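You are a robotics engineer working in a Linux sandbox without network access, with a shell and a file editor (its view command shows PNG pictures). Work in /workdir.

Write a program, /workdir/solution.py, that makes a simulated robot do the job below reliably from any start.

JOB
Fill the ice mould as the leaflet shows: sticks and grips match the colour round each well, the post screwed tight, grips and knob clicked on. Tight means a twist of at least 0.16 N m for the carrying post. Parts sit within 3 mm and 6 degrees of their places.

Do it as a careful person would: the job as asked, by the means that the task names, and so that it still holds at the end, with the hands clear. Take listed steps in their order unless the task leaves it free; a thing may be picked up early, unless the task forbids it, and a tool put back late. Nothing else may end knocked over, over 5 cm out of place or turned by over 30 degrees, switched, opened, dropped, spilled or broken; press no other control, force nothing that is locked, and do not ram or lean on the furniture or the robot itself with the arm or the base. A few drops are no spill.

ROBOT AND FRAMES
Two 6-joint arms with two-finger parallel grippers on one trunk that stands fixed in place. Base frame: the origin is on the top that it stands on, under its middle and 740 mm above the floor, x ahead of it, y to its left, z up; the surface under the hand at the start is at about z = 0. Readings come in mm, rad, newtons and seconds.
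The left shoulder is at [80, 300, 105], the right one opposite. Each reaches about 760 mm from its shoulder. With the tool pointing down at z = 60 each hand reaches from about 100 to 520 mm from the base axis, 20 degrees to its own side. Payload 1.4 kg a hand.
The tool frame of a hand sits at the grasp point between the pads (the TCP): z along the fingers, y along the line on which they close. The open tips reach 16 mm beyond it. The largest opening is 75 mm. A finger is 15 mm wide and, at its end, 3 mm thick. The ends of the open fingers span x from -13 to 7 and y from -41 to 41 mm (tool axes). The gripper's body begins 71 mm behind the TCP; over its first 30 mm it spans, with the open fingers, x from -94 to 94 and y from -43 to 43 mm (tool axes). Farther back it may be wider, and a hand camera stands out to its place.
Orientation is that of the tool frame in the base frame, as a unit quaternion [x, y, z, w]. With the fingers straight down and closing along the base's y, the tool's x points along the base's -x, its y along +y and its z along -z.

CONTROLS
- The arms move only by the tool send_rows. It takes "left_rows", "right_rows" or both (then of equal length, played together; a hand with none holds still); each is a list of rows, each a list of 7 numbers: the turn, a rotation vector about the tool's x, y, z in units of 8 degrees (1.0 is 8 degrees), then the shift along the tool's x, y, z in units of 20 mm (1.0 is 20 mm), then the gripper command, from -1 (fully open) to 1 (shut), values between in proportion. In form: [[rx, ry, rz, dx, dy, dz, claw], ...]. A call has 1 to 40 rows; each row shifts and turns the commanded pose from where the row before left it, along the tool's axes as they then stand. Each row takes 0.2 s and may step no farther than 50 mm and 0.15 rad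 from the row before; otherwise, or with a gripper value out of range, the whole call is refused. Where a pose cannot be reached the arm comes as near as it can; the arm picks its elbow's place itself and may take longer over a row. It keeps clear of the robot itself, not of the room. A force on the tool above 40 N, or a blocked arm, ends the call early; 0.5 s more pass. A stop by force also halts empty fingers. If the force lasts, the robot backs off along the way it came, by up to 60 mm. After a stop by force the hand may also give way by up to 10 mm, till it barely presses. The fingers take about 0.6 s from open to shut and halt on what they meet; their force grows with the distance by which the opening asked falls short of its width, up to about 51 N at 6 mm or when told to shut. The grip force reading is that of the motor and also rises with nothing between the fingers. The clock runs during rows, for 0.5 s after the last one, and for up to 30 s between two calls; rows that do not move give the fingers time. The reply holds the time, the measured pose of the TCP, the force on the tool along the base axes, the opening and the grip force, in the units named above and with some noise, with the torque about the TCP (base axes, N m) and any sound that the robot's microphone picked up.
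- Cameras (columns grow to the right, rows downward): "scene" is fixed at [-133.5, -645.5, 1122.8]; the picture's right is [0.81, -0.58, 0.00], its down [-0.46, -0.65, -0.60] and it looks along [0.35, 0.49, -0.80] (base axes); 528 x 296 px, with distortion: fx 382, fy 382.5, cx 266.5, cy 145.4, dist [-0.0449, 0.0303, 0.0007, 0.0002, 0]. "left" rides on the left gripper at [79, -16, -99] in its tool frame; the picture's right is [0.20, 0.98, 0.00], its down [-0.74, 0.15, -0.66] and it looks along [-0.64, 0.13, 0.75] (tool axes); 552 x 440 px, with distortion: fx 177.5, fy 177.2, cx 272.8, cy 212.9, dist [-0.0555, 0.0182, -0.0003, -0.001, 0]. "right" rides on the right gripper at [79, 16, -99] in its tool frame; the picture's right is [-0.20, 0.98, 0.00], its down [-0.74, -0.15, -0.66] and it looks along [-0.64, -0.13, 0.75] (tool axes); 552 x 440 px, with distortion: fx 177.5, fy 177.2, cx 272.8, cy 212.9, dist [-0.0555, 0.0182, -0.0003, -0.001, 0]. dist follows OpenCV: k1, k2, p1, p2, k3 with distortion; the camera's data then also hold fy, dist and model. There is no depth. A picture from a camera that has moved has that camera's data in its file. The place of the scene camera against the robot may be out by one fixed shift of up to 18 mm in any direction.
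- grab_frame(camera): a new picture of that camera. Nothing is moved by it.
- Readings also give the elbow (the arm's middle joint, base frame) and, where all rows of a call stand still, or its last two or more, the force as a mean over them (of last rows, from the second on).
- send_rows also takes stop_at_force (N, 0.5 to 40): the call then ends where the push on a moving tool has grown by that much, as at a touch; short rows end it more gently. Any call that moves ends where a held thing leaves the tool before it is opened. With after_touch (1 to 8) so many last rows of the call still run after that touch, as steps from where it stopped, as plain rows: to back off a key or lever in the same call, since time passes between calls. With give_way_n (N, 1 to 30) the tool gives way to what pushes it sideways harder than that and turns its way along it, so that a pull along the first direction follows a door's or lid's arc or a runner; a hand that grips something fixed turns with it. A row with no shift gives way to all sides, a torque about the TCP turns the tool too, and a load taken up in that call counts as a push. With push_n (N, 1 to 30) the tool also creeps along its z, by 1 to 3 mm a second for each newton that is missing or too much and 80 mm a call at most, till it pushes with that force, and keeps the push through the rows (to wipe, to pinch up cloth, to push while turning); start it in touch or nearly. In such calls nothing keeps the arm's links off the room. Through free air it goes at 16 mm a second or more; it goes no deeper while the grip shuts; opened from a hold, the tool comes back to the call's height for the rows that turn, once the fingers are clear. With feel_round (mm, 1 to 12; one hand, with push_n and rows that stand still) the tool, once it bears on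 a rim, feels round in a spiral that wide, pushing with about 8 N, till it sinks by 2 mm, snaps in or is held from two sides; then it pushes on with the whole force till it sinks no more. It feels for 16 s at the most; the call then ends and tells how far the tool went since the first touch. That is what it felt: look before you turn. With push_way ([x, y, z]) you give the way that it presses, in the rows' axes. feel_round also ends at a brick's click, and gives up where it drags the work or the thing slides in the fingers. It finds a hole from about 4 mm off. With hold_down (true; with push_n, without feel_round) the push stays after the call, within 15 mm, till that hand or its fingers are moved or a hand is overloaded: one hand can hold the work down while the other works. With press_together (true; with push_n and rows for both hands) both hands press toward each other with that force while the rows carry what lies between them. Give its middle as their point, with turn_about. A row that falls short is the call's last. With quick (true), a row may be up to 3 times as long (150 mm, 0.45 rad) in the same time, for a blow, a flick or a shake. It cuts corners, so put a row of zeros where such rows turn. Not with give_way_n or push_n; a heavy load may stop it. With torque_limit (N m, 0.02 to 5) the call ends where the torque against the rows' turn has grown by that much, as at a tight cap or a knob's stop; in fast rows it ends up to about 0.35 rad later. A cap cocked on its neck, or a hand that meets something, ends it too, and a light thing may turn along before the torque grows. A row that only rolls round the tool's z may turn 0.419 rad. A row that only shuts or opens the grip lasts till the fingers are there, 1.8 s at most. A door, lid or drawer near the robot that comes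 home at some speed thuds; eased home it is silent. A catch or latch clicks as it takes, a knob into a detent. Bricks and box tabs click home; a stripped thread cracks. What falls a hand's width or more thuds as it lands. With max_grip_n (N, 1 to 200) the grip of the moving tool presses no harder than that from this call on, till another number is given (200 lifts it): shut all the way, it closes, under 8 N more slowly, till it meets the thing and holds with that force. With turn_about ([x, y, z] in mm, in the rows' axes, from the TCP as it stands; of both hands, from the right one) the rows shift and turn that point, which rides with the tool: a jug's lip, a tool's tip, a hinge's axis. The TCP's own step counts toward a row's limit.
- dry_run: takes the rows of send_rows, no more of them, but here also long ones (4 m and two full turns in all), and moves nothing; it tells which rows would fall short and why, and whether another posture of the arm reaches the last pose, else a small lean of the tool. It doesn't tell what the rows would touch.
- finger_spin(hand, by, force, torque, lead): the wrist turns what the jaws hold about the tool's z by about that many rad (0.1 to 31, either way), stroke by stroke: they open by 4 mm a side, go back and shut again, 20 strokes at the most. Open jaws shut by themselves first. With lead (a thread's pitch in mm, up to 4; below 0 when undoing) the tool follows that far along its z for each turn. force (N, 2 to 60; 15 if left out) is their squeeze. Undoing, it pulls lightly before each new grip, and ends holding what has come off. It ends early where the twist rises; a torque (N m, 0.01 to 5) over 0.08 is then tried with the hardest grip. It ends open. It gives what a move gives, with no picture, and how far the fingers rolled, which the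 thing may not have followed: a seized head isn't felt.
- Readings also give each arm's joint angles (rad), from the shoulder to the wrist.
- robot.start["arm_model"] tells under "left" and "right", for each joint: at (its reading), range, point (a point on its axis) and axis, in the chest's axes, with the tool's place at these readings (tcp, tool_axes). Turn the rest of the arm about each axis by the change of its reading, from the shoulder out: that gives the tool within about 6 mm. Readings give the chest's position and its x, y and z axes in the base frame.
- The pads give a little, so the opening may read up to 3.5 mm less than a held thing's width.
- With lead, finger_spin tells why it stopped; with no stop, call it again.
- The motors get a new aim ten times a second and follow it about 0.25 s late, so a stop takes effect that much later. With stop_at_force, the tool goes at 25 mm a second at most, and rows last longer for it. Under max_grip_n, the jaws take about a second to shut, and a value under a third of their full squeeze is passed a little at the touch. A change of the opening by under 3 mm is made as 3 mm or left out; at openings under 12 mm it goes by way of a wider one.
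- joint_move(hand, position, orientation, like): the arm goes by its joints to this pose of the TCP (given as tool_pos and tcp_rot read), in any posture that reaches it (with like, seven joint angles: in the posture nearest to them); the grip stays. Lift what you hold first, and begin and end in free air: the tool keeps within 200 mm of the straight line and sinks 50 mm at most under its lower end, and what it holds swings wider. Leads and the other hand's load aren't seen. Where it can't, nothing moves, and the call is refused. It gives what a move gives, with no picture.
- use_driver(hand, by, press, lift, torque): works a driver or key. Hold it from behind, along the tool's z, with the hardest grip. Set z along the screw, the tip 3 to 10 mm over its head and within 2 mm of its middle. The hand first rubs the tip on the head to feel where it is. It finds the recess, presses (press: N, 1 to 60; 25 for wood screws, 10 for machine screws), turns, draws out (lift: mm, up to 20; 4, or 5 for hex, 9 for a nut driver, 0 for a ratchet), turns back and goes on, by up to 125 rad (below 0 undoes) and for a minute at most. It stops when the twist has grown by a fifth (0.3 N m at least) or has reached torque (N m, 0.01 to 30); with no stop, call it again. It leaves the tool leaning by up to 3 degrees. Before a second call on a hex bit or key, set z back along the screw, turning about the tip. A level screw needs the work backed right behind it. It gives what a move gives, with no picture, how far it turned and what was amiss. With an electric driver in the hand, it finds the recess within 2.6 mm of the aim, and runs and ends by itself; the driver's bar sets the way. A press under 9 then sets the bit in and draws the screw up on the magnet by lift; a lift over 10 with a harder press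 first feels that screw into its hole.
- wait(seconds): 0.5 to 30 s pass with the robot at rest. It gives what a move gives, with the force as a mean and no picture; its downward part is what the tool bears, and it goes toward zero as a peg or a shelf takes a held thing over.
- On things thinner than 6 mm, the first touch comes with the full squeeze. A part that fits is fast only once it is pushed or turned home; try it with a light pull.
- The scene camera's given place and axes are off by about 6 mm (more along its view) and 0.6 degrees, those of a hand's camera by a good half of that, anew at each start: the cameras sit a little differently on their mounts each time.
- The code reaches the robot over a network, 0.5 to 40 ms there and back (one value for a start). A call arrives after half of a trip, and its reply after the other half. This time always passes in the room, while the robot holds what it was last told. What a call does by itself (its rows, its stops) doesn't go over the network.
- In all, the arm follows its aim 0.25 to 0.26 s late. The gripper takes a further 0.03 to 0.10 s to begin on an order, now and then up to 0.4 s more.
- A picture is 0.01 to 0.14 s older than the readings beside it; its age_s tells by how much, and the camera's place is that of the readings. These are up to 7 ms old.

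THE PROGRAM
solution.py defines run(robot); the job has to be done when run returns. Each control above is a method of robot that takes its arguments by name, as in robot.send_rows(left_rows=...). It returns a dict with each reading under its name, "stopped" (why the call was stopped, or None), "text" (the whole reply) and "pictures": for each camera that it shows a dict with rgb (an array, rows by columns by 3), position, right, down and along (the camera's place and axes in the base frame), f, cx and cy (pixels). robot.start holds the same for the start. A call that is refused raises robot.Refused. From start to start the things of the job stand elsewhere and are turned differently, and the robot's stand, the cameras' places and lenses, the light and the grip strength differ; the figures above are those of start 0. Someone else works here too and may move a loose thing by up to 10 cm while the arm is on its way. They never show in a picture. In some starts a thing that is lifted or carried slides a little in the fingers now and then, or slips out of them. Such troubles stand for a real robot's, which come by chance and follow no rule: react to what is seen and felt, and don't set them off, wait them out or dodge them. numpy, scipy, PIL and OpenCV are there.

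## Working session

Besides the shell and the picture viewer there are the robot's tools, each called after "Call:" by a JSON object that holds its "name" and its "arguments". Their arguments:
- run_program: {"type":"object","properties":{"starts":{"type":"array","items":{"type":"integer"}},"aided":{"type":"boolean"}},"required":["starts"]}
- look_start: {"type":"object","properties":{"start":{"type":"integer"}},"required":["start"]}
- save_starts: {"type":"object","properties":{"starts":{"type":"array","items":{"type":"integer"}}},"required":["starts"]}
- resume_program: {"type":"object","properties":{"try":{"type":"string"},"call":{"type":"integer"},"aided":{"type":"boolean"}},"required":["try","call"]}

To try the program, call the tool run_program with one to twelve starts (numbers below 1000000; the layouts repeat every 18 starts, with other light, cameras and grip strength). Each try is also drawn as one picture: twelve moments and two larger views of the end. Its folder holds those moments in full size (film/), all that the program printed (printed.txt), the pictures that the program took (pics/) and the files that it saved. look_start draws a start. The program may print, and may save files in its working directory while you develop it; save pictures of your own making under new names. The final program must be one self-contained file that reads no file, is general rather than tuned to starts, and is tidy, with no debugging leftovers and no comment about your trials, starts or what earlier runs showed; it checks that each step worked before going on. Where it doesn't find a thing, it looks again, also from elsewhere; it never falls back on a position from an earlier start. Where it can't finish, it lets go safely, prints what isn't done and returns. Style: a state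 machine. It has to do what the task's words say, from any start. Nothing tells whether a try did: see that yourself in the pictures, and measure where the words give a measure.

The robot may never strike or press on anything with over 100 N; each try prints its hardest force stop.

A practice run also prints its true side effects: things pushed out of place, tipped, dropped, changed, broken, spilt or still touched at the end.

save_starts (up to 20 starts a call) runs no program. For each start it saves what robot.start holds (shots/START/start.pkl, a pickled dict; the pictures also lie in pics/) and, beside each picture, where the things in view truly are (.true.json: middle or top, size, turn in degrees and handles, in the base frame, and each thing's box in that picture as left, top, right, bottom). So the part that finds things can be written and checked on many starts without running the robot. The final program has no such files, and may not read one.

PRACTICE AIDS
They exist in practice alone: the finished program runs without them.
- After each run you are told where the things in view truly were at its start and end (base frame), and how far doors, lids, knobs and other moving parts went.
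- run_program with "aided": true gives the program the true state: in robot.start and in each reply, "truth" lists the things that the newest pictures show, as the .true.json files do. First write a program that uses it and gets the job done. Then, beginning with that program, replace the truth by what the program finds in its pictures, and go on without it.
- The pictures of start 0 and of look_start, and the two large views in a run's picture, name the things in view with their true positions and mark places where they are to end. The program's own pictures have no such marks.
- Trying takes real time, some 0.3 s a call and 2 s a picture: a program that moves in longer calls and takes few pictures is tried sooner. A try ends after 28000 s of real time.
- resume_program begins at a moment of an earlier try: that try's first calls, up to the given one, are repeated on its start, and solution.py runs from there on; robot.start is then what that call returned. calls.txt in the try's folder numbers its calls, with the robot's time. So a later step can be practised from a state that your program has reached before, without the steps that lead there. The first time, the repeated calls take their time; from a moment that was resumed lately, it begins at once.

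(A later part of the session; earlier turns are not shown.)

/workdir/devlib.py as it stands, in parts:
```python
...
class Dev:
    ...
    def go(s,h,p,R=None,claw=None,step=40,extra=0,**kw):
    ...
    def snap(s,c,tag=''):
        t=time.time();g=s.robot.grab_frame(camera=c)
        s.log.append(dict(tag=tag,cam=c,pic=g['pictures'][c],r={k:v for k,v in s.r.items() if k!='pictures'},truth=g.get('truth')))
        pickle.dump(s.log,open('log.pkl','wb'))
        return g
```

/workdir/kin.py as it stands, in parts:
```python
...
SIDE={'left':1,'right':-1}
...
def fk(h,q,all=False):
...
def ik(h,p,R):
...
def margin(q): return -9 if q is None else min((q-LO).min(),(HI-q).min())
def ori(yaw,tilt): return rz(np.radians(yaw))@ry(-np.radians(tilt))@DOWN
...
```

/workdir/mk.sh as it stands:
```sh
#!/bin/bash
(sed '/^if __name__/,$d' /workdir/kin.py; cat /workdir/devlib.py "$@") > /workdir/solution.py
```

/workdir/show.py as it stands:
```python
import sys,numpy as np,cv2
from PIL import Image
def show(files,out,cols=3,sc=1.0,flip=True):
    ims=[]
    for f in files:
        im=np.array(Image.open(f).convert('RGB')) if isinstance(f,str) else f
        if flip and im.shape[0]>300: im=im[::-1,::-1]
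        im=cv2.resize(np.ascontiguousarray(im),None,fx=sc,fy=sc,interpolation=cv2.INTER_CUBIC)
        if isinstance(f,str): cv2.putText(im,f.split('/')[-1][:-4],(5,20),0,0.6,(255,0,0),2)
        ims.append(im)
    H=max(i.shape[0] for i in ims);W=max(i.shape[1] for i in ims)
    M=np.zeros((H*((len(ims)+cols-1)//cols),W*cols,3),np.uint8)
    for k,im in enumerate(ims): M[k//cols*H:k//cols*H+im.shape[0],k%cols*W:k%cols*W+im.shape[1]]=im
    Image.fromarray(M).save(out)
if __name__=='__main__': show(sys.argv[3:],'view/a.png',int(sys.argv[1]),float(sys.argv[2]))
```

View /workdir/view/a.png

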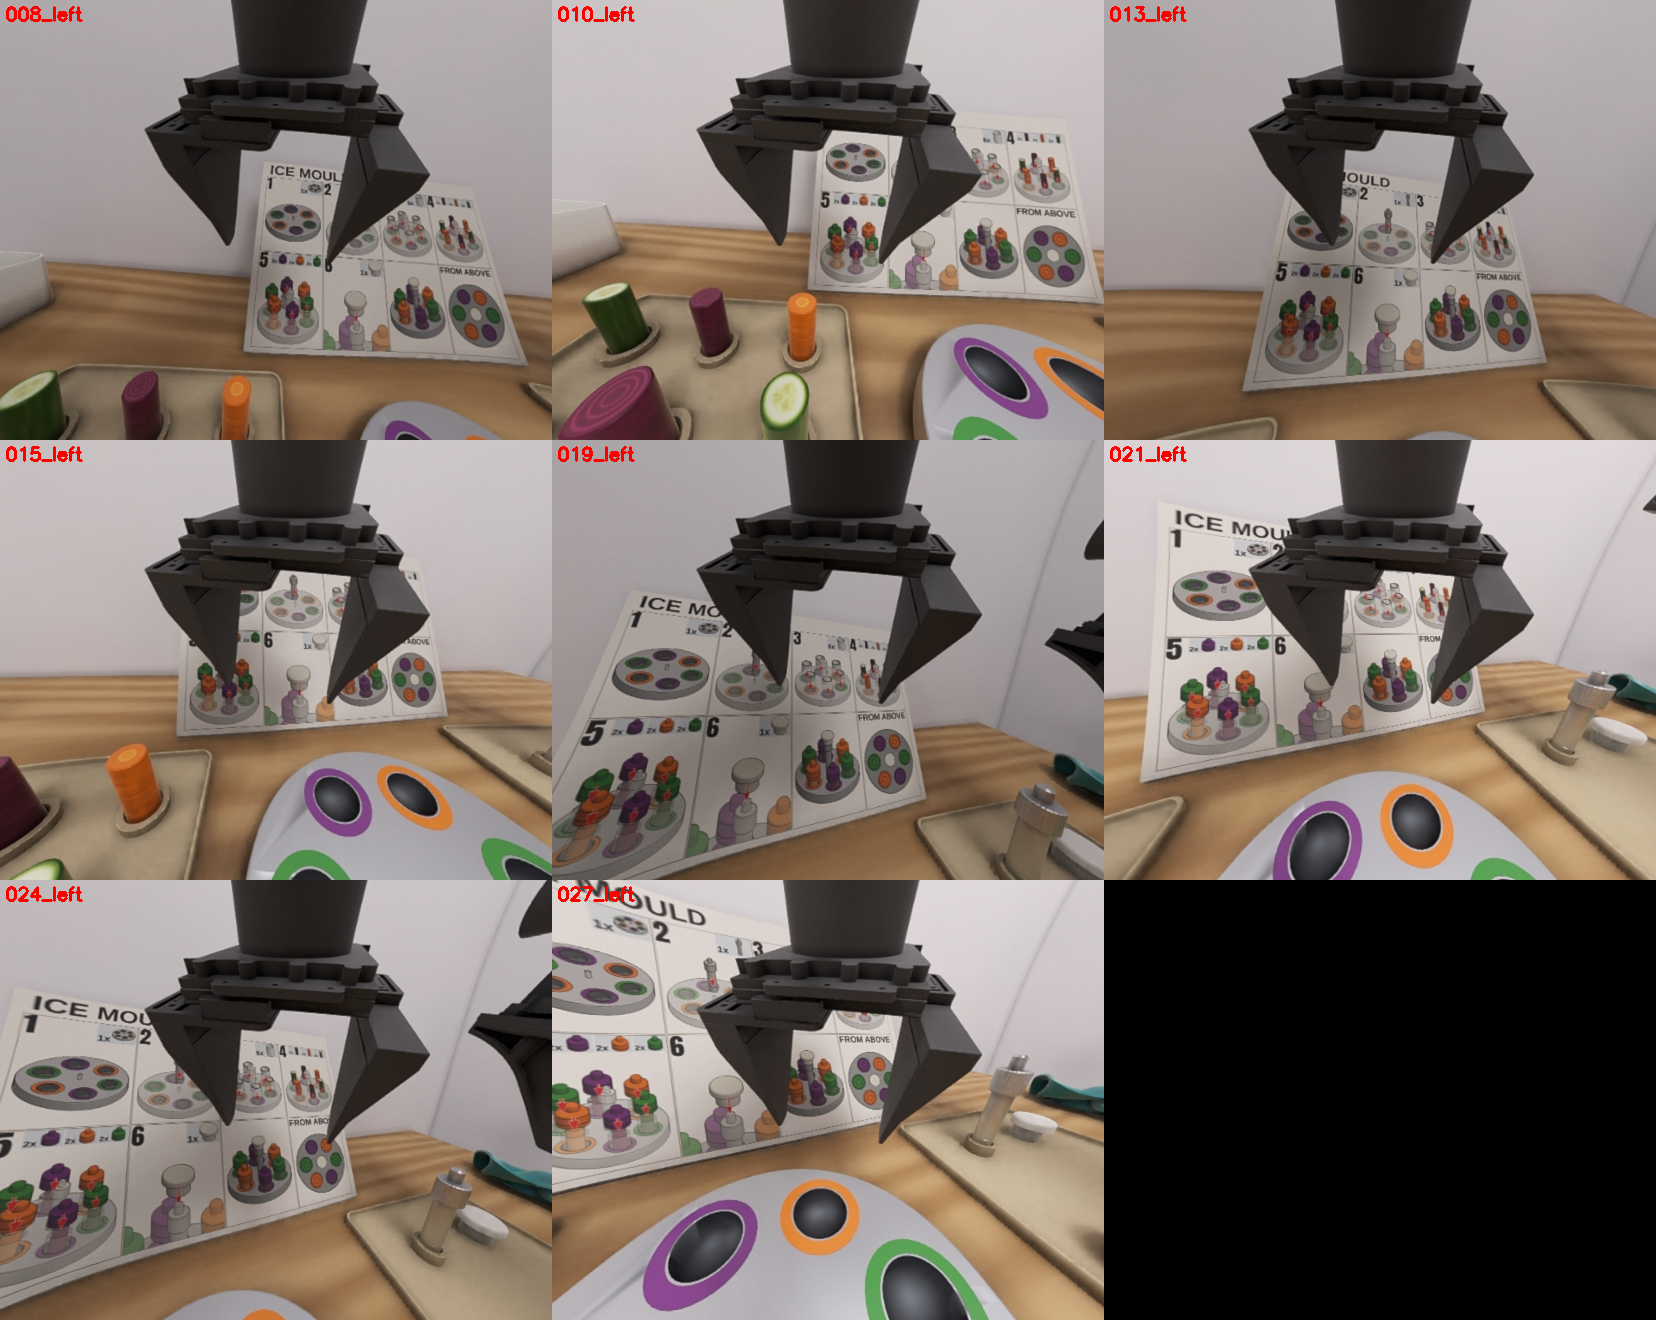

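```bash
cd /workdir; python3 -c "
from show import *
P='runs/004_start3/pics/'
def crop(f,x0,y0,w,h):
    im=np.array(Image.open(P+f+'.png').convert('RGB'))[::-1,::-1][y0:y0+h,x0:x0+w].astype(float)
    im=np.clip(im*255/np.percentile(im,98),0,255).astype(np.uint8)
    return cv2.resize(im,(800,int(800*h/w)),interpolation=cv2.INTER_CUBIC)
show([crop('027_left',0,0,260,320),crop('019_left',0,130,380,310),crop('039_right',100,100,452,340),crop('044_right',100,60,452,380)],'view/a.png',2,1,False)
"
```

```text
(no output)
```

View /workdir/view/a.png

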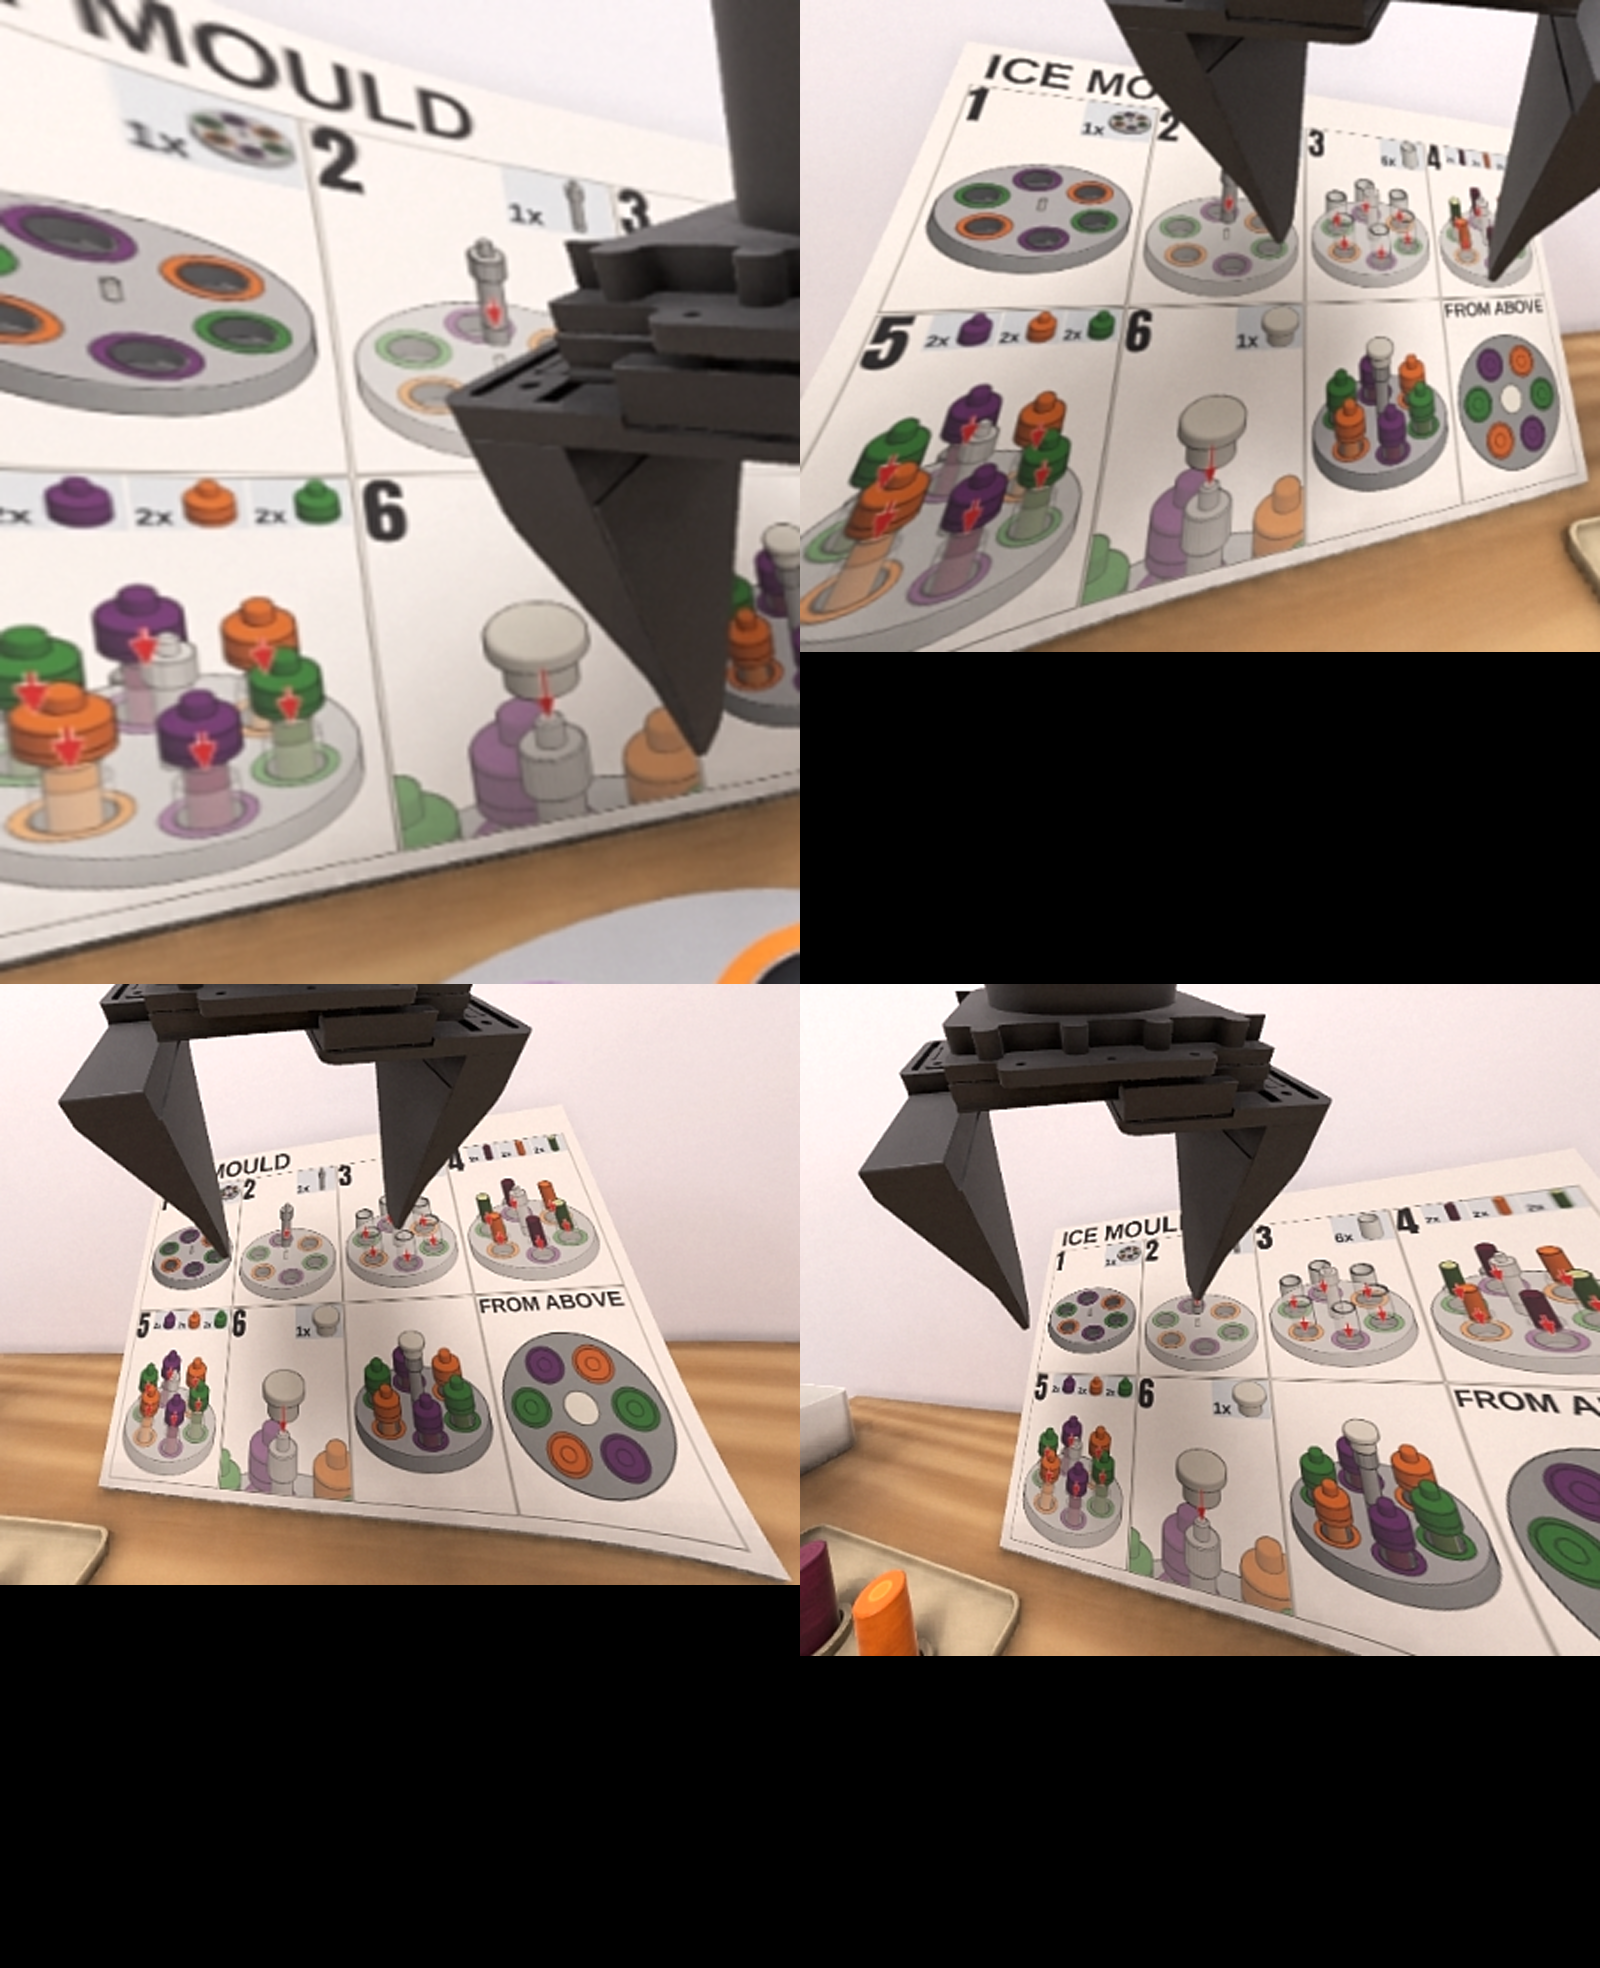

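View /workdir/runs/004_start3/film.png

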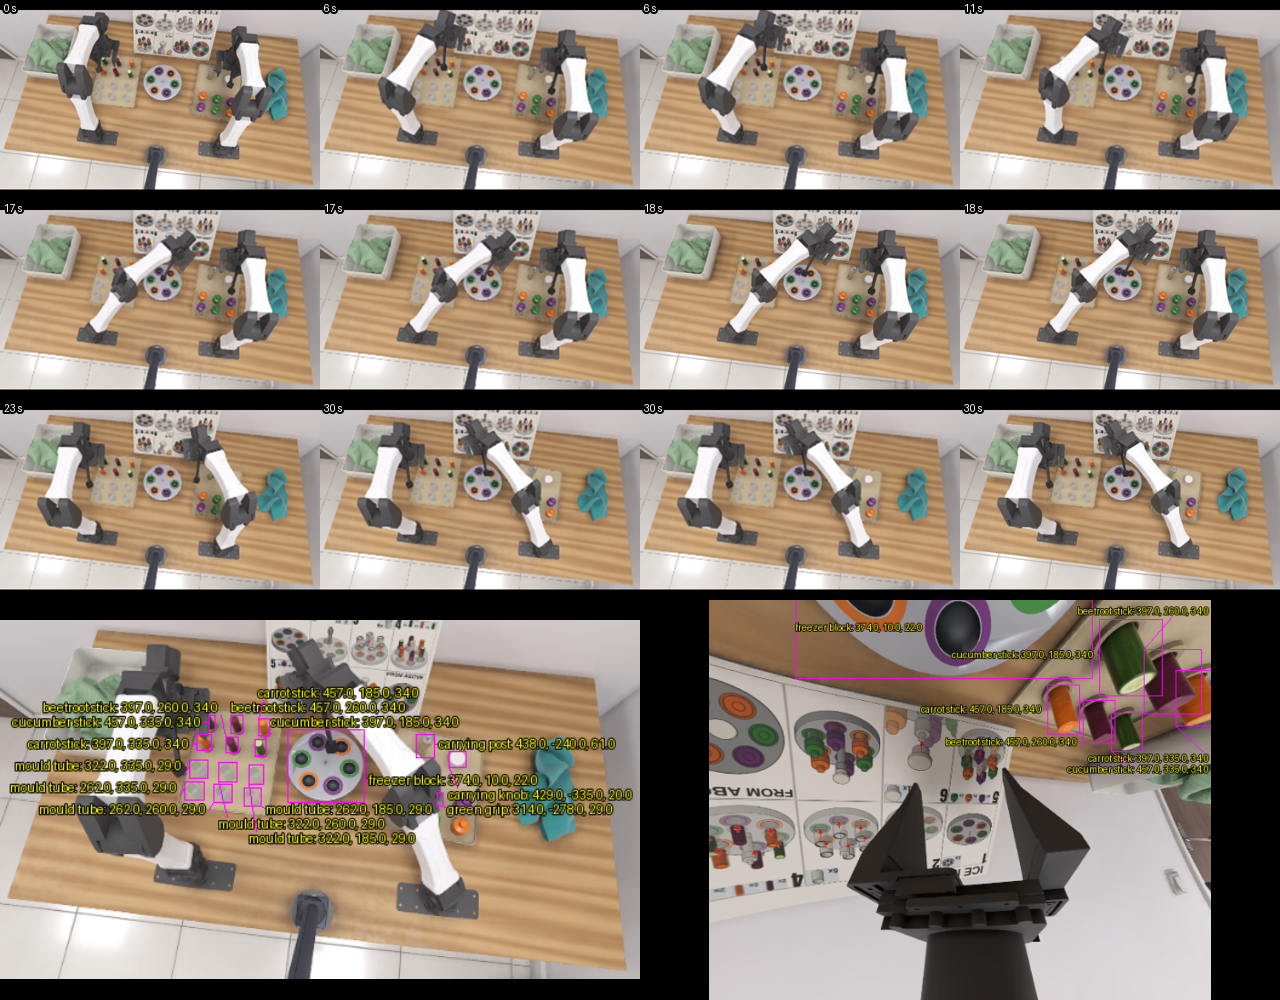

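```bash
cd /workdir
cat >> devlib.py <<'E'
    def goq(s,h,q,**kw):
        p,R=fk(h,q);r=s.go(h,p,R,**kw)
        s.log.append(dict(tag='q',h=h,qc=np.array(q),r={k:v for k,v in r.items() if k not in('pictures','truth')}))
        return r
    def save(s): pickle.dump(s.log,open('log.pkl','wb'))
E
cat > e2.py <<'E'
def run(robot):
    d=Dev(robot)
    d.go('right',[380,-330,190],ori(0,25))
    d.go('left',[380,291,170],ori(0,20))
    q0=ik('left',np.array([330,60,150.]),ori(-40,20))
    d.goq('left',q0)
    q=q0.copy();sg=np.array([1,-1,1,-1,1,1])
    for n,st in ((14,.005),(20,-.005),(8,.012),(6,-.03),(4,.05)):
        for i in range(n):
            q=q+st*sg;d.goq('left',q)
        for i in range(2): d.goq('left',q)
    d.save()
    rng=np.random.default_rng(0)
    for h in ('left','right'):
        s=SIDE[h];n=0
        while n<16:
            p=np.array([374,10,0])+rng.uniform([-70,-70,85],[90,70,190])
            base=np.degrees(np.arctan2(p[1]-300*s,p[0]-60))
            R=ori(base+rng.uniform(-50,50),rng.uniform(0,30))
            q=ik(h,p,R)
            if margin(q)<0.08 or (p+R@[79,0,-99])[2]<140 or fk(h,q,True)[2][3][0]>520 or q[2]<0.6: continue
            n+=1
            d.goq(h,q,extra=4);d.snap(h,'block')
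        d.goq(h,ik(h,np.array([380,300.*s,200]),ori(0,30)))
    d.save()
E
./mk.sh e2.py
```

```text
(no output)
```

Call:
{"name": "run_program", "arguments": {"starts": [3], "aided": true}}

```text
start 3: the program ran to its end; ended at 133 s after 131 calls; force stops 0; side effects: none; picture: runs/005_start3/film.png
truly, at the start (base frame, mm): freezer block middle [374.0, 10.0, 22.0], turned -96.0 degrees; mould tube middle [262.0, 335.0, 29.0], turned -90.0 degrees; cucumber stick middle [397.0, 185.0, 34.0], turned -90.0 degrees; mould tube middle [262.0, 260.0, 29.0], turned -90.0 degrees; carrot stick middle [397.0, 335.0, 34.0], turned -90.0 degrees; mould tube middle [262.0, 185.0, 29.0], turned -90.0 degrees; beetroot stick middle [457.0, 260.0, 34.0], turned -90.0 degrees; mould tube middle [322.0, 335.0, 29.0], turned -90.0 degrees; cucumber stick middle [457.0, 335.0, 34.0], turned -90.0 degrees; mould tube middle [322.0, 260.0, 29.0], turned -90.0 degrees; carrot stick middle [457.0, 185.0, 34.0], turned -90.0 degrees; mould tube middle [322.0, 185.0, 29.0], turned -90.0 degrees; beetroot stick middle [397.0, 260.0, 34.0], turned -90.0 degrees; carrying post middle [438.0, -240.0, 61.0], turned -96.0 degrees; carrying knob middle [429.0, -335.0, 20.0], turned -96.0 degrees; green grip middle [314.0, -278.0, 29.0], turned -96.0 degrees
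truly, at the end (base frame, mm): freezer block middle [295.0, 18.0, 22.0], turned -96.0 degrees; mould tube middle [262.0, 335.0, 29.0], turned -90.0 degrees; cucumber stick middle [397.0, 185.0, 34.0], turned -90.0 degrees; mould tube middle [262.0, 260.0, 29.0], turned -90.0 degrees; carrot stick middle [397.0, 335.0, 34.0], turned -90.0 degrees; mould tube middle [262.0, 185.0, 29.0], turned -90.0 degrees; beetroot stick middle [457.0, 260.0, 34.0], turned -90.0 degrees; mould tube middle [322.0, 335.0, 29.0], turned -90.0 degrees; cucumber stick middle [457.0, 335.0, 34.0], turned -90.0 degrees; mould tube middle [322.0, 260.0, 29.0], turned -90.0 degrees; carrot stick middle [457.0, 185.0, 34.0], turned -90.0 degrees; mould tube middle [322.0, 185.0, 29.0], turned -90.0 degrees; beetroot stick middle [397.0, 260.0, 34.0], turned -90.0 degrees; carrying post middle [438.0, -240.0, 61.0], turned -96.0 degrees; carrying knob middle [429.0, -335.0, 20.0], turned -96.0 degrees; green grip middle [314.0, -278.0, 29.0], turned -96.0 degrees
2.32 []
left [359.09  79.29 118.17] err [ 3.01 -3.59 -6.67] [0.96 0.6  0.6 ] F [5.7, -4.3, 1.0] gap 75.0 None 85.2 3.88 []
left [441.71 -25.4   99.83] err [ 2.39 -0.    8.47] [-1.07 -0.64 -0.83] F [-10.8, 11.3, -5.6] gap 75.0 None 87.8 2.46 []
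left [330.73  -4.62 180.58] err [ 9.77 -6.18 -3.18] [-0.15 -0.79  0.91] F [6.1, -7.3, 4.4] gap 75.0 None 89.9 2.09 []
left [380. 300. 200.] err [ 1.3  0.1 -4.8] [0.76 2.23 1.15] F [5.7, -0.5, 3.8] gap 75.0 None 92.1 1.98 []
right [335.06  13.64 139.96] err [-0.76 -2.24  0.54] [0.73 0.46 0.74] F [-3.9, -7.5, -3.2] gap 75.0 None 95.2 2.97 []
right [395.42 -59.1  166.13] err [1.58 0.3  3.87] [ 0.3  -1.75 -0.35] F [-8.4, -3.8, -5.2] gap 75.0 None 98.5 3.1 []
right [355.15 -33.75 155.62] err [ 3.15  4.05 -7.02] [0.13 0.92 0.67] F [6.7, 4.2, 2.8] gap 75.0 None 101.7 2.46 []
right [400.36  74.74  92.59] err [ -3.26 -10.94   3.71] [-1.31  0.3  -1.38] F [-7.4, -9.1, -3.4] gap 75.0 None 104.0 2.53 []
right [332.36  -5.67  91.6 ] err [10.64  1.77 -9.8 ] [-0.2  -0.7  -1.27] F [7.9, 7.4, 2.0] gap 75.0 None 106.2 1.95 []
right [367.21  62.29 134.59] err [-5.81 -6.89  1.51] [-1.47  0.21 -0.42] F [-8.4, -8.4, -4.3] gap 75.0 None 108.3 2.16 []
right [450.45 -42.16  92.72] err [-4.15  5.36  0.08] [ 1.16 -0.1   1.44] F [-5.7, -5.2, -2.6] gap 75.0 None 112.3 3.72 []
right [396.6  -32.39 169.85] err [ 7.7  -2.71 -5.45] [-0.66  0.08 -1.38] F [6.1, 4.0, 1.9] gap 75.0 None 114.8 2.22 []
right [333.27  74.82 169.1 ] err [ 1.63 -3.32  6.3 ] [ 0.73 -1.33 -0.19] F [-6.7, -9.6, -7.0] gap 75.0 None 117.0 3.0 []
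right [371.62  62.85  94.12] err [-4.12 -3.95 10.98] [-0.31 -0.45 -0.42] F [-3.2, -1.7, 0.4] gap 75.0 None 118.9 1.66 []
right [423.1   59.26  99.59] err [ 0.3  -0.16  9.41] [ 0.77 -1.76 -0.09] F [-9.9, -9.0, -5.0] gap 75.0 None 120.7 1.85 []
right [384.59  45.48 180.95] err [  3.41   1.42 -12.15] [0.04 0.78 0.82] F [1.6, -0.3, -2.2] gap 75.0 None 122.6 2.03 []
right [366.62 -49.68 135.  ] err [ 2.48  6.68 -9.5 ] [0.05 0.74 1.27] F [7.2, 5.7, 2.1] gap 75.0 None 124.6 2.24 []
right [397.81 -42.82 183.05] err [ -4.91  -3.08 -17.95] [-2.83  2.84 -0.57] F [-1.0, 0.4, -3.8] gap 75.0 None 126.7 2.42 []
right [331.36  -5.17 164.07] err [ 3.44  6.77 -2.27] [1.34 0.12 1.4 ] F [5.0, 5.7, 3.4] gap 75.0 None 128.5 1.93 []
right [324.38  41.66 114.41] err [-2.68 -4.56 -3.41] [-0.7   1.51  1.06] F [4.6, 4.2, 2.1] gap 75.0 None 130.4 2.0 []
right [ 380. -300.  200.] err [ 6.1 -4.  -8. ] [-0.94  0.45 -1.79] F [-0.1, 0.5, -3.7] gap 75.0 None 132.8 2.37 []
```

```bash
cd /workdir; python3 -c "
import pickle,numpy as np
from kin import *
np.set_printoptions(precision=1,suppress=True,linewidth=200)
L=pickle.load(open('runs/005_start3/log.pkl','rb'))
for i,e in enumerate(L):
    if e['tag']=='q':
        h=e['h'];r=e['r']
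        q=ik(h,np.array(r[h+'_tool_pos']),Rot.from_quat(r[h+'_tcp_rot']).as_matrix())
        qm=np.delete(r[h+'_joint angles'],2)
        if i<63: print(i,(e['qc']-L[0]['qc'])[0]*1000//1,(qm-L[0]['qc'])*1000,'err',(qm-e['qc'])*1000,r[h+'_contact_force'])
        else: print(i,h,'dq',(e['qc']-last)*1000,'err',(qm-e['qc'])*1000,end=' ')
        last=e['qc']
    else: print([t['centre'] for t in e['truth'] if 'block' in t['name']] if isinstance(e['truth'],list) else e['truth'])
"; python3 show.py 4 0.7 $(ls runs/005_start3/pics/*left.png | sed -n 2,13p)
```

```text
0 0.0 [  9.1 -26.9  35.5  10.8 -10.   14. ] err [  9.1 -26.9  35.5  10.8 -10.   14. ] [-6.5, 6.0, -4.2]
1 5.0 [  9.1 -24.9  33.5  10.8 -10.   14. ] err [  4.1 -19.9  28.5  15.8 -15.    9. ] [-5.0, 4.9, -3.1]
2 10.0 [ 12.1 -24.9  31.5   5.8  -5.   16. ] err [  2.1 -14.9  21.5  15.8 -15.    6. ] [-3.0, 2.0, -1.8]
3 15.0 [ 12.1 -24.9  31.5   5.8  -3.   16. ] err [ -2.9  -9.9  16.5  20.8 -18.    1. ] [-2.2, 3.5, -2.3]
4 20.0 [ 17.1 -24.9  31.5   3.8   6.   17. ] err [ -2.9  -4.9  11.5  23.8 -14.   -3. ] [-2.6, 3.9, -2.8]
5 25.0 [ 21.1 -24.9  31.5  -7.2  11.   17. ] err [ -3.9   0.1   6.5  17.8 -14.   -8. ] [1.4, -0.2, 0.1]
6 30.0 [ 22.1 -24.9  31.5  -8.2  11.   17. ] err [ -7.9   5.1   1.5  21.8 -19.  -13. ] [1.0, 0.7, -0.5]
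7 35.0 [ 26.1 -24.9  31.5 -17.2  16.   17. ] err [ -8.9  10.1  -3.5  17.8 -19.  -18. ] [3.4, -1.6, 2.4]
8 40.0 [ 33.1 -24.9  31.5 -19.2  23.   24. ] err [ -6.9  15.1  -8.5  20.8 -17.  -16. ] [2.4, -1.4, 2.7]
9 45.0 [ 35.1 -24.9  31.5 -22.2  26.   28. ] err [ -9.9  20.1 -13.5  22.8 -19.  -17. ] [5.8, -3.4, 3.5]
10 50.0 [ 38.1 -26.9  35.5 -28.2  28.   37. ] err [-11.9  23.1 -14.5  21.8 -22.  -13. ] [6.2, -3.7, 3.4]
11 55.0 [ 47.1 -26.9  38.5 -33.2  35.   40. ] err [ -7.9  28.1 -16.5  21.8 -20.  -15. ] [6.5, -4.4, 3.8]
12 60.0 [ 47.1 -26.9  38.5 -33.2  37.   42. ] err [-12.9  33.1 -21.5  26.8 -23.  -18. ] [6.4, -4.6, 3.5]
13 65.0 [ 56.1 -34.9  45.5 -38.2  44.   54. ] err [ -8.9  30.1 -19.5  26.8 -21.  -11. ] [7.0, -5.0, 3.9]
14 70.0 [ 57.1 -43.9  56.5 -47.2  49.   54. ] err [-12.9  26.1 -13.5  22.8 -21.  -16. ] [6.8, -5.7, 3.2]
15 70.0 [ 57.1 -43.9  56.5 -49.2  49.   54. ] err [-12.9  26.1 -13.5  20.8 -21.  -16. ] [6.9, -5.8, 3.7]
16 70.0 [ 57.1 -43.9  56.5 -49.2  49.   54. ] err [-12.9  26.1 -13.5  20.8 -21.  -16. ] [6.5, -6.0, 4.6]
17 65.0 [ 57.1 -43.9  57.5 -49.2  49.   52. ] err [ -7.9  21.1  -7.5  15.8 -16.  -13. ] [5.3, -3.9, 3.5]
18 60.0 [ 56.1 -43.9  57.5 -49.2  49.   52. ] err [ -3.9  16.1  -2.5  10.8 -11.   -8. ] [3.5, -2.7, 2.4]
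19 55.0 [ 54.1 -43.9  57.5 -49.2  47.   52. ] err [-0.9 11.1  2.5  5.8 -8.  -3. ] [3.3, -3.0, 1.1]
20 50.0 [ 52.1 -43.9  57.5 -49.2  47.   52. ] err [ 2.1  6.1  7.5  0.8 -3.   2. ] [-0.4, -0.8, -0.6]
21 45.0 [ 52.1 -43.9  57.5 -49.2  47.   51. ] err [ 7.1  1.1 12.5 -4.2  2.   6. ] [1.1, -1.7, 0.7]
22 40.0 [ 47.1 -41.9  57.5 -49.2  46.   51. ] err [ 7.1 -1.9 17.5 -9.2  6.  11. ] [-1.8, -0.1, -2.9]
23 35.0 [ 43.1 -41.9  57.5 -49.2  46.   47. ] err [  8.1  -6.9  22.5 -14.2  11.   12. ] [-4.1, 2.1, -5.6]
24 30.0 [ 36.1 -41.9  57.5 -49.2  44.   42. ] err [  6.1 -11.9  27.5 -19.2  14.   12. ] [-5.3, 2.2, -5.2]
25 25.0 [ 31.1 -41.9  54.5 -45.2  40.   40. ] err [  6.1 -16.9  29.5 -20.2  15.   15. ] [-5.8, 2.6, -6.2]
26 20.0 [ 28.1 -41.9  52.5 -45.2  39.   38. ] err [  8.1 -21.9  32.5 -25.2  19.   18. ] [-6.2, 3.9, -5.6]
27 15.0 [ 21.1 -36.9  40.5 -35.2  30.   26. ] err [  6.1 -21.9  25.5 -20.2  15.   11. ] [-6.5, 4.3, -4.3]
28 10.0 [ 19.1 -36.9  40.5 -33.2  28.   24. ] err [  9.1 -26.9  30.5 -23.2  18.   14. ] [-7.6, 3.6, -4.2]
29 5.0 [ 10.1 -31.9  36.5 -31.2  23.   19. ] err [  5.1 -26.9  31.5 -26.2  18.   14. ] [-6.4, 4.3, -4.9]
30 0.0 [  7.1 -26.9  33.5 -26.2  16.   10. ] err [  7.1 -26.9  33.5 -26.2  16.   10. ] [-6.8, 4.5, -4.9]
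31 -6.0 [  2.1 -17.9  21.5 -17.2  12.    9. ] err [  7.1 -22.9  26.5 -22.2  17.   14. ] [-7.2, 5.4, -4.7]
32 -11.0 [ -1.9  -8.9  14.5 -14.2   9.    9. ] err [  8.1 -18.9  24.5 -24.2  19.   19. ] [-7.0, 4.6, -5.7]
33 -16.0 [-4.9 -3.9  7.5 -5.2  2.   0. ] err [ 10.1 -18.9  22.5 -20.2  17.   15. ] [-7.8, 4.6, -5.6]
34 -21.0 [-11.9  -0.9   3.5  -0.2  -1.   -4. ] err [  8.1 -20.9  23.5 -20.2  19.   16. ] [-7.1, 4.5, -4.7]
35 -26.0 [-18.9   5.1   0.5   3.8  -7.  -12. ] err [  6.1 -19.9  25.5 -21.2  18.   13. ] [-7.6, 4.1, -4.7]
36 -31.0 [-20.9   6.1  -1.5   5.8 -10.  -18. ] err [  9.1 -23.9  28.5 -24.2  20.   12. ] [-6.7, 4.0, -4.1]
37 -31.0 [-20.9   6.1  -3.5   5.8 -10.  -18. ] err [  9.1 -23.9  26.5 -24.2  20.   12. ] [-6.3, 4.1, -3.8]
38 -31.0 [-20.9   6.1  -3.5   6.8 -10.  -18. ] err [  9.1 -23.9  26.5 -23.2  20.   12. ] [-6.4, 3.9, -4.5]
39 -19.0 [-18.9   6.1  -3.5   6.8 -10.  -18. ] err [ -0.9 -11.9  14.5 -11.2   8.    0. ] [-4.9, 3.0, -3.0]
40 -7.0 [-13.9   6.1  -3.5   6.8  -7.  -14. ] err [-7.9  0.1  2.5  0.8 -1.  -8. ] [-1.2, 0.9, 0.0]
41 6.0 [ -3.9   5.1  -5.5   6.8  -7.  -12. ] err [ -9.9  11.1 -11.5  12.8 -13.  -18. ] [2.7, -0.8, 0.7]
42 18.0 [16.1  5.1 -5.5  6.8  0.   2. ] err [ -1.9  23.1 -23.5  24.8 -18.  -16. ] [6.0, -3.8, 4.2]
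43 30.0 [22.1  5.1  7.5 -1.2 11.  16. ] err [ -7.9  35.1 -22.5  28.8 -19.  -14. ] [7.6, -5.1, 4.2]
44 42.0 [ 35.1 -10.9  19.5 -12.2  23.   30. ] err [ -6.9  31.1 -22.5  29.8 -19.  -12. ] [6.2, -4.1, 3.4]
45 54.0 [ 45.1 -22.9  31.5 -24.2  32.   37. ] err [ -8.9  31.1 -22.5  29.8 -22.  -17. ] [6.6, -5.5, 2.8]
46 66.0 [ 59.1 -33.9  43.5 -36.2  46.   51. ] err [ -6.9  32.1 -22.5  29.8 -20.  -15. ] [5.9, -4.3, 4.4]
47 66.0 [ 59.1 -34.9  43.5 -38.2  47.   51. ] err [ -6.9  31.1 -22.5  27.8 -19.  -15. ] [7.0, -5.7, 5.3]
48 66.0 [ 59.1 -34.9  43.5 -38.2  47.   51. ] err [ -6.9  31.1 -22.5  27.8 -19.  -15. ] [6.5, -3.9, 3.5]
49 36.0 [ 42.1 -33.9  43.5 -40.2  44.   47. ] err [ 6.1  2.1  7.5 -4.2  8.  11. ] [-1.6, 0.2, -2.3]
50 6.0 [ 14.1 -29.9  40.5 -36.2  28.   24. ] err [  8.1 -23.9  34.5 -30.2  22.   18. ] [-6.9, 4.9, -4.4]
51 -25.0 [-17.9   5.1   0.5  -3.2  -1.   -4. ] err [  6.1 -18.9  24.5 -27.2  23.   20. ] [-7.0, 4.5, -4.3]
52 -55.0 [-52.9  31.1 -27.5  29.8 -42.  -42. ] err [  1.1 -22.9  26.5 -24.2  12.   12. ] [-7.4, 4.6, -5.7]
53 -85.0 [-79.9  59.1 -53.5  55.8 -64.  -65. ] err [  4.1 -24.9  30.5 -28.2  20.   19. ] [-7.3, 4.2, -4.7]
54 -115.0 [-109.9   92.1  -87.5   87.8  -90.   -96. ] err [  4.1 -21.9  26.5 -26.2  24.   18. ] [-8.2, 5.0, -4.7]
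55 -115.0 [-111.9   92.1  -88.5   92.8  -99.  -101. ] err [  2.1 -21.9  25.5 -21.2  15.   13. ] [-7.4, 4.4, -4.9]
56 -115.0 [-111.9   92.1  -88.5   92.8  -99.  -101. ] err [  2.1 -21.9  25.5 -21.2  15.   13. ] [-8.0, 4.0, -4.8]
57 -65.0 [-71.9  90.1 -88.5  92.8 -85.  -82. ] err [ -7.9  26.1 -24.5  28.8 -21.  -18. ] [6.4, -4.4, 4.0]
58 -15.0 [-20.9  45.1 -31.5  45.8 -42.  -38. ] err [ -6.9  31.1 -17.5  31.8 -28.  -24. ] [6.8, -4.8, 3.8]
59 36.0 [31.1 -5.9 17.5 -7.2  9.  16. ] err [ -4.9  30.1 -18.5  28.8 -27.  -20. ] [5.8, -4.9, 4.4]
60 86.0 [ 80.1 -57.9  68.5 -57.2  60.   65. ] err [ -5.9  28.1 -17.5  28.8 -26.  -21. ] [5.6, -5.3, 4.2]
61 86.0 [ 80.1 -59.9  70.5 -66.2  68.   73. ] err [ -5.9  26.1 -15.5  19.8 -18.  -13. ] [5.7, -4.9, 4.1]
62 86.0 [ 80.1 -59.9  70.5 -68.2  68.   73. ] err [ -5.9  26.1 -15.5  17.8 -18.  -13. ] [5.3, -4.8, 4.5]
63 left dq [-111.1  558.9 -520.2  118.4 -423.2 -958.8] err [  6.1 -15.9   3.7  -7.6  16.2  15.8] [[295.0, 18.0, 22.0]]
65 left dq [ -81.8 -104.2  -91.3  -14.9  366.   918.1] err [  5.9  35.3   6.  -10.7 -21.8 -14.3] [[295.0, 18.0, 22.0]]
67 left dq [ 105.9 -239.6  381.1  137.9 -113.  -409.1] err [ -6.   35.9 -19.1 -17.6  14.2  12.8] [[295.0, 18.0, 22.0]]
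69 left dq [ 222.9  175.1 -294.4   16.3  156.6  586.5] err [  5.1 -20.2  27.3 -26.9 -14.4 -11.6] [[295.0, 18.0, 22.0]]
71 left dq [-312.5 -192.5  141.2   40.2   27.8   67.5] err [  3.5  20.3  -2.9 -11.1 -11.2  -7.2] [[295.0, 18.0, 22.0]]
73 left dq [  76.7  438.3 -316.8  -54.    -7.2   57.4] err [ -9.2 -23.   16.   14.9  -5.  -15.6] [[295.0, 18.0, 22.0]]
75 left dq [ 102.7   80.9 -125.4  144.9  -82.2 -242.2] err [ -3.8 -21.    0.3  -2.   12.2  13.6] [[295.0, 18.0, 22.0]]
77 left dq [-227.  -297.4  343.6  -76.7  164.7  643.6] err [  3.2  42.5 -27.3  18.8 -14.5 -14. ] [[295.0, 18.0, 22.0]]
79 left dq [ -25.3  115.2  -12.6   53.1 -167.5 -231.3] err [  2.5 -10.7  -7.7  -5.4  15.1  14.3] [[295.0, 18.0, 22.0]]
81 left dq [  159.9  -242.7   290.4  -140.5  -106.3 -1166.2] err [ -7.4  38.  -23.1  24.1  14.4  13.4] [[295.0, 18.0, 22.0]]
83 left dq [ -74.7  111.8 -333.7  206.4  224.  1392.3] err [ 10.3 -19.8  12.6 -15.3 -17.6 -14.9] [[295.0, 18.0, 22.0]]
85 left dq [ 236.8   13.7  212.7 -227.1  -99.9 -520.6] err [ -6.5 -19.5 -27.1  30.8  13.3  12.7] [[295.0, 18.0, 22.0]]
87 left dq [ -64.   -39.3 -101.7   11.5  272.8  583.8] err [  6.6  17.9  14.6  -1.7 -17.4 -16.1] [[295.0, 18.0, 22.0]]
89 left dq [ -239.7  -318.2   513.4  -314.2  -565.  -1391.3] err [  9.3  32.  -16.8  -1.6  15.6  15.2] [[295.0, 18.0, 22.0]]
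91 left dq [ 135.2  639.4 -885.9  275.8  367.7  844.9] err [ -7.9 -11.3 -10.9  -0.4 -15.1 -17.7] [[295.0, 18.0, 22.0]]
93 left dq [ 128.3 -331.3  202.4  185.8  -78.8 -184.4] err [ -3.3  35.  -36.3 -10.2  12.7  10.7] [[295.0, 18.0, 22.0]]
95 left dq [-846.3 -571.3  655.8 -307.   -32.5 -104.3] err [ 10.   37.3 -26.2  28.9  28.2  21. ] 96 right dq [ 925.1  435.3 -268.   -21.5  357.5  722.6] err [-10.1 -17.   20.8 -14.6 -22.3 -15.6] [[295.0, 18.0, 22.0]]
98 right dq [ -317.9   186.9  -412.2   395.7  -588.  -1548.9] err [  3.9 -22.9  23.1 -28.3  15.7   6.3] [[295.0, 18.0, 22.0]]
100 right dq [ 136.6 -112.7  214.2 -155.3  384.7 1348. ] err [ -3.7  28.8 -13.1  -5.  -15.1 -10.6] [[295.0, 18.0, 22.0]]
102 right dq [  89.7  375.7 -327.7 -176.5 -154.2 -521.6] err [ -6.4 -28.9  31.5  17.4  17.2  12. ] [[295.0, 18.0, 22.0]]
104 right dq [  22.8 -133.7  217.9  262.3  -16.3 -361.8] err [-13.2  34.7 -17.4 -21.9  11.5   7.8] [[295.0, 18.0, 22.0]]
106 right dq [ -24.    64.2 -276.5  -44.1 -254.7 -352.5] err [  5.8 -20.5  25.1  15.1  18.1   9.3] [[295.0, 18.0, 22.0]]
108 right dq [-197.1 -120.4  375.8 -284.   592.1 1462.1] err [  8.9 -19.1  31.3 -29.9 -18.9 -10.9] [[295.0, 18.0, 22.0]]
110 right dq [  38.8 -283.2  138.3  -44.7 -310.4 -729. ] err [-12.9  23.1 -12.   -1.1  11.5   7.2] [[295.0, 18.0, 22.0]]
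112 right dq [ 269.   273.2 -424.1  242.8    3.7   12.9] err [ -4.  -32.1  31.1 -23.9   7.8  -5.7] [[295.0, 18.0, 22.0]]
114 right dq [-102.5   37.2  237.7 -235.2 -165.6 -386.7] err [  5.6 -25.3  -3.6  26.3  15.4   7.9] [[295.0, 18.0, 22.0]]
116 right dq [ -81.5  160.6 -287.9  110.3   -2.8    9.6] err [  4.  -35.9  31.4 -25.   12.2  -0.7] [[295.0, 18.0, 22.0]]
118 right dq [  60.7 -148.1  -74.8  174.   173.5  385.5] err [ -7.7   6.2  41.2 -37.1 -19.3 -16.3] [[295.0, 18.0, 22.0]]
120 right dq [-137.  -178.   432.3  -22.7    7.4   79.5] err [  5.3  32.2 -10.2 -14.3 -12.7 -13.8] [[295.0, 18.0, 22.0]]
122 right dq [ -55.5  -43.9 -104.3  -40.3 -168.7 -435.1] err [ 6.8 29.  17.1 19.  16.  11.3] [[295.0, 18.0, 22.0]]
124 right dq [202.   -5.1  64.8  42.7 174.6 418.6] err [ -2.1  14.1  -9.6 -19.7 -23.6 -19.3] [[295.0, 18.0, 22.0]]
126 right dq [ 125.1   -2.9  222.8 -298.7  209.6  431.2] err [ -8.3   2.    5.6  15.  -22.2 -17.5] [[295.0, 18.0, 22.0]]
128 right dq [-954.3 -505.3  271.7   95.2 -242.4 -534.5] err [  0.   25.3   7.8 -22.1  29.2  19. ] 
```

View /workdir/view/a.png

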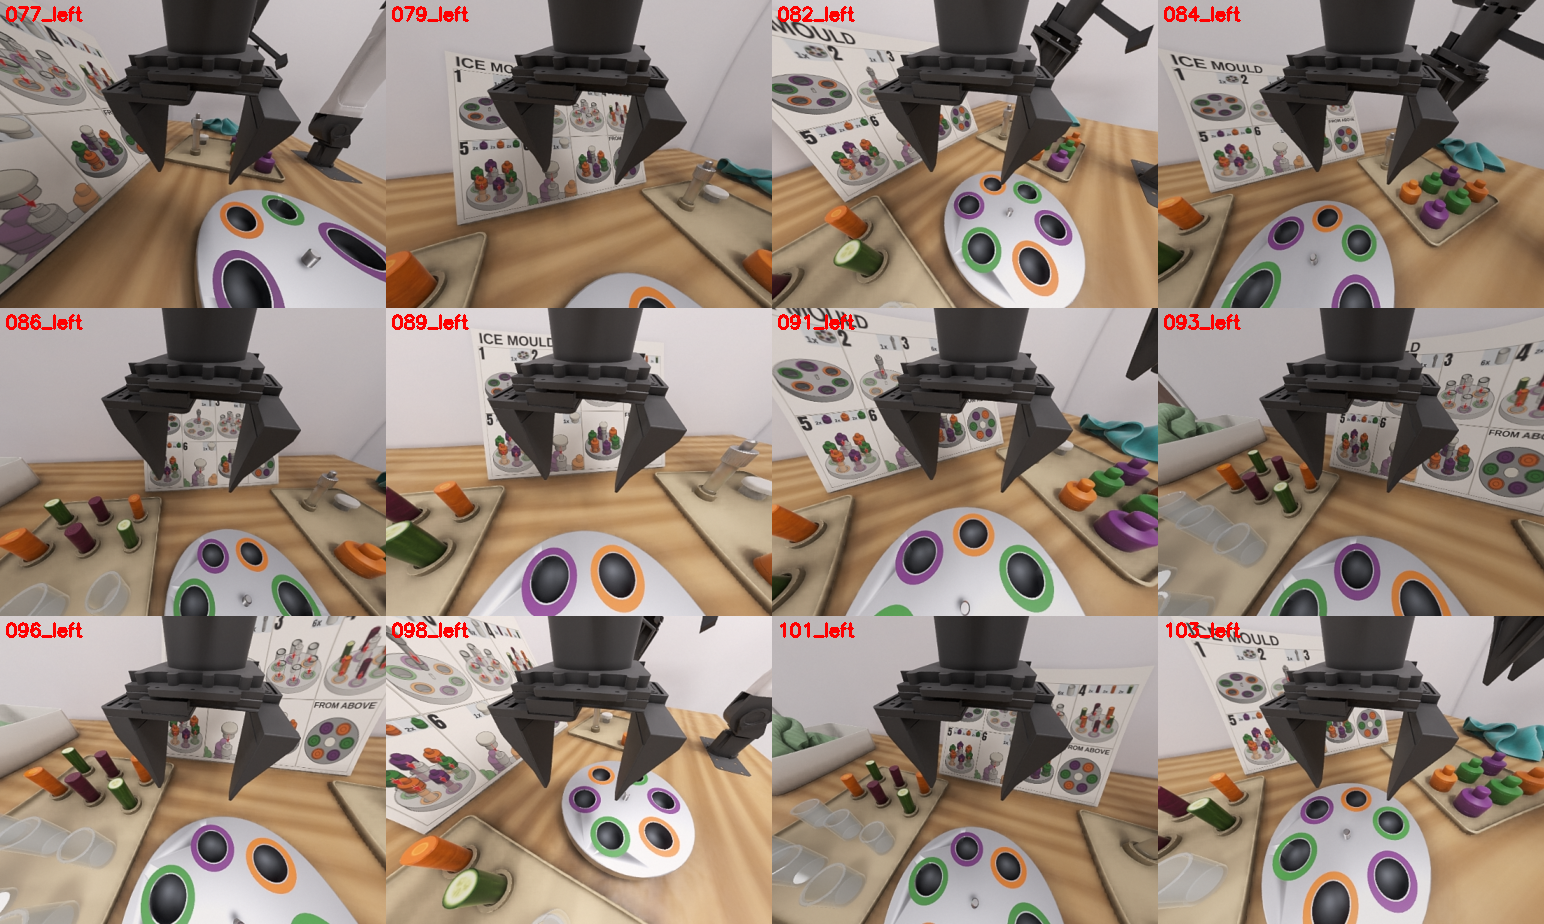

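```bash
cd /workdir
cat >> show.py <<'E'
def crop(f,x0,y0,w,h,sc):
    im=(np.array(Image.open(f).convert('RGB')) if isinstance(f,str) else f)[::-1,::-1][y0:y0+h,x0:x0+w]
    return cv2.resize(np.ascontiguousarray(im),None,fx=sc,fy=sc,interpolation=cv2.INTER_CUBIC)
E
python3 -c "
from show import *
P='runs/005_start3/pics/'
show([crop(P+'077_left.png',260,240,260,200,3),crop(P+'103_left.png',120,240,260,200,3),crop(P+'091_left.png',350,150,200,200,3),crop(P+'096_left.png',0,190,260,250,2.4)],'view/a.png',2,1,False)
"
```

```text
(no output)
```

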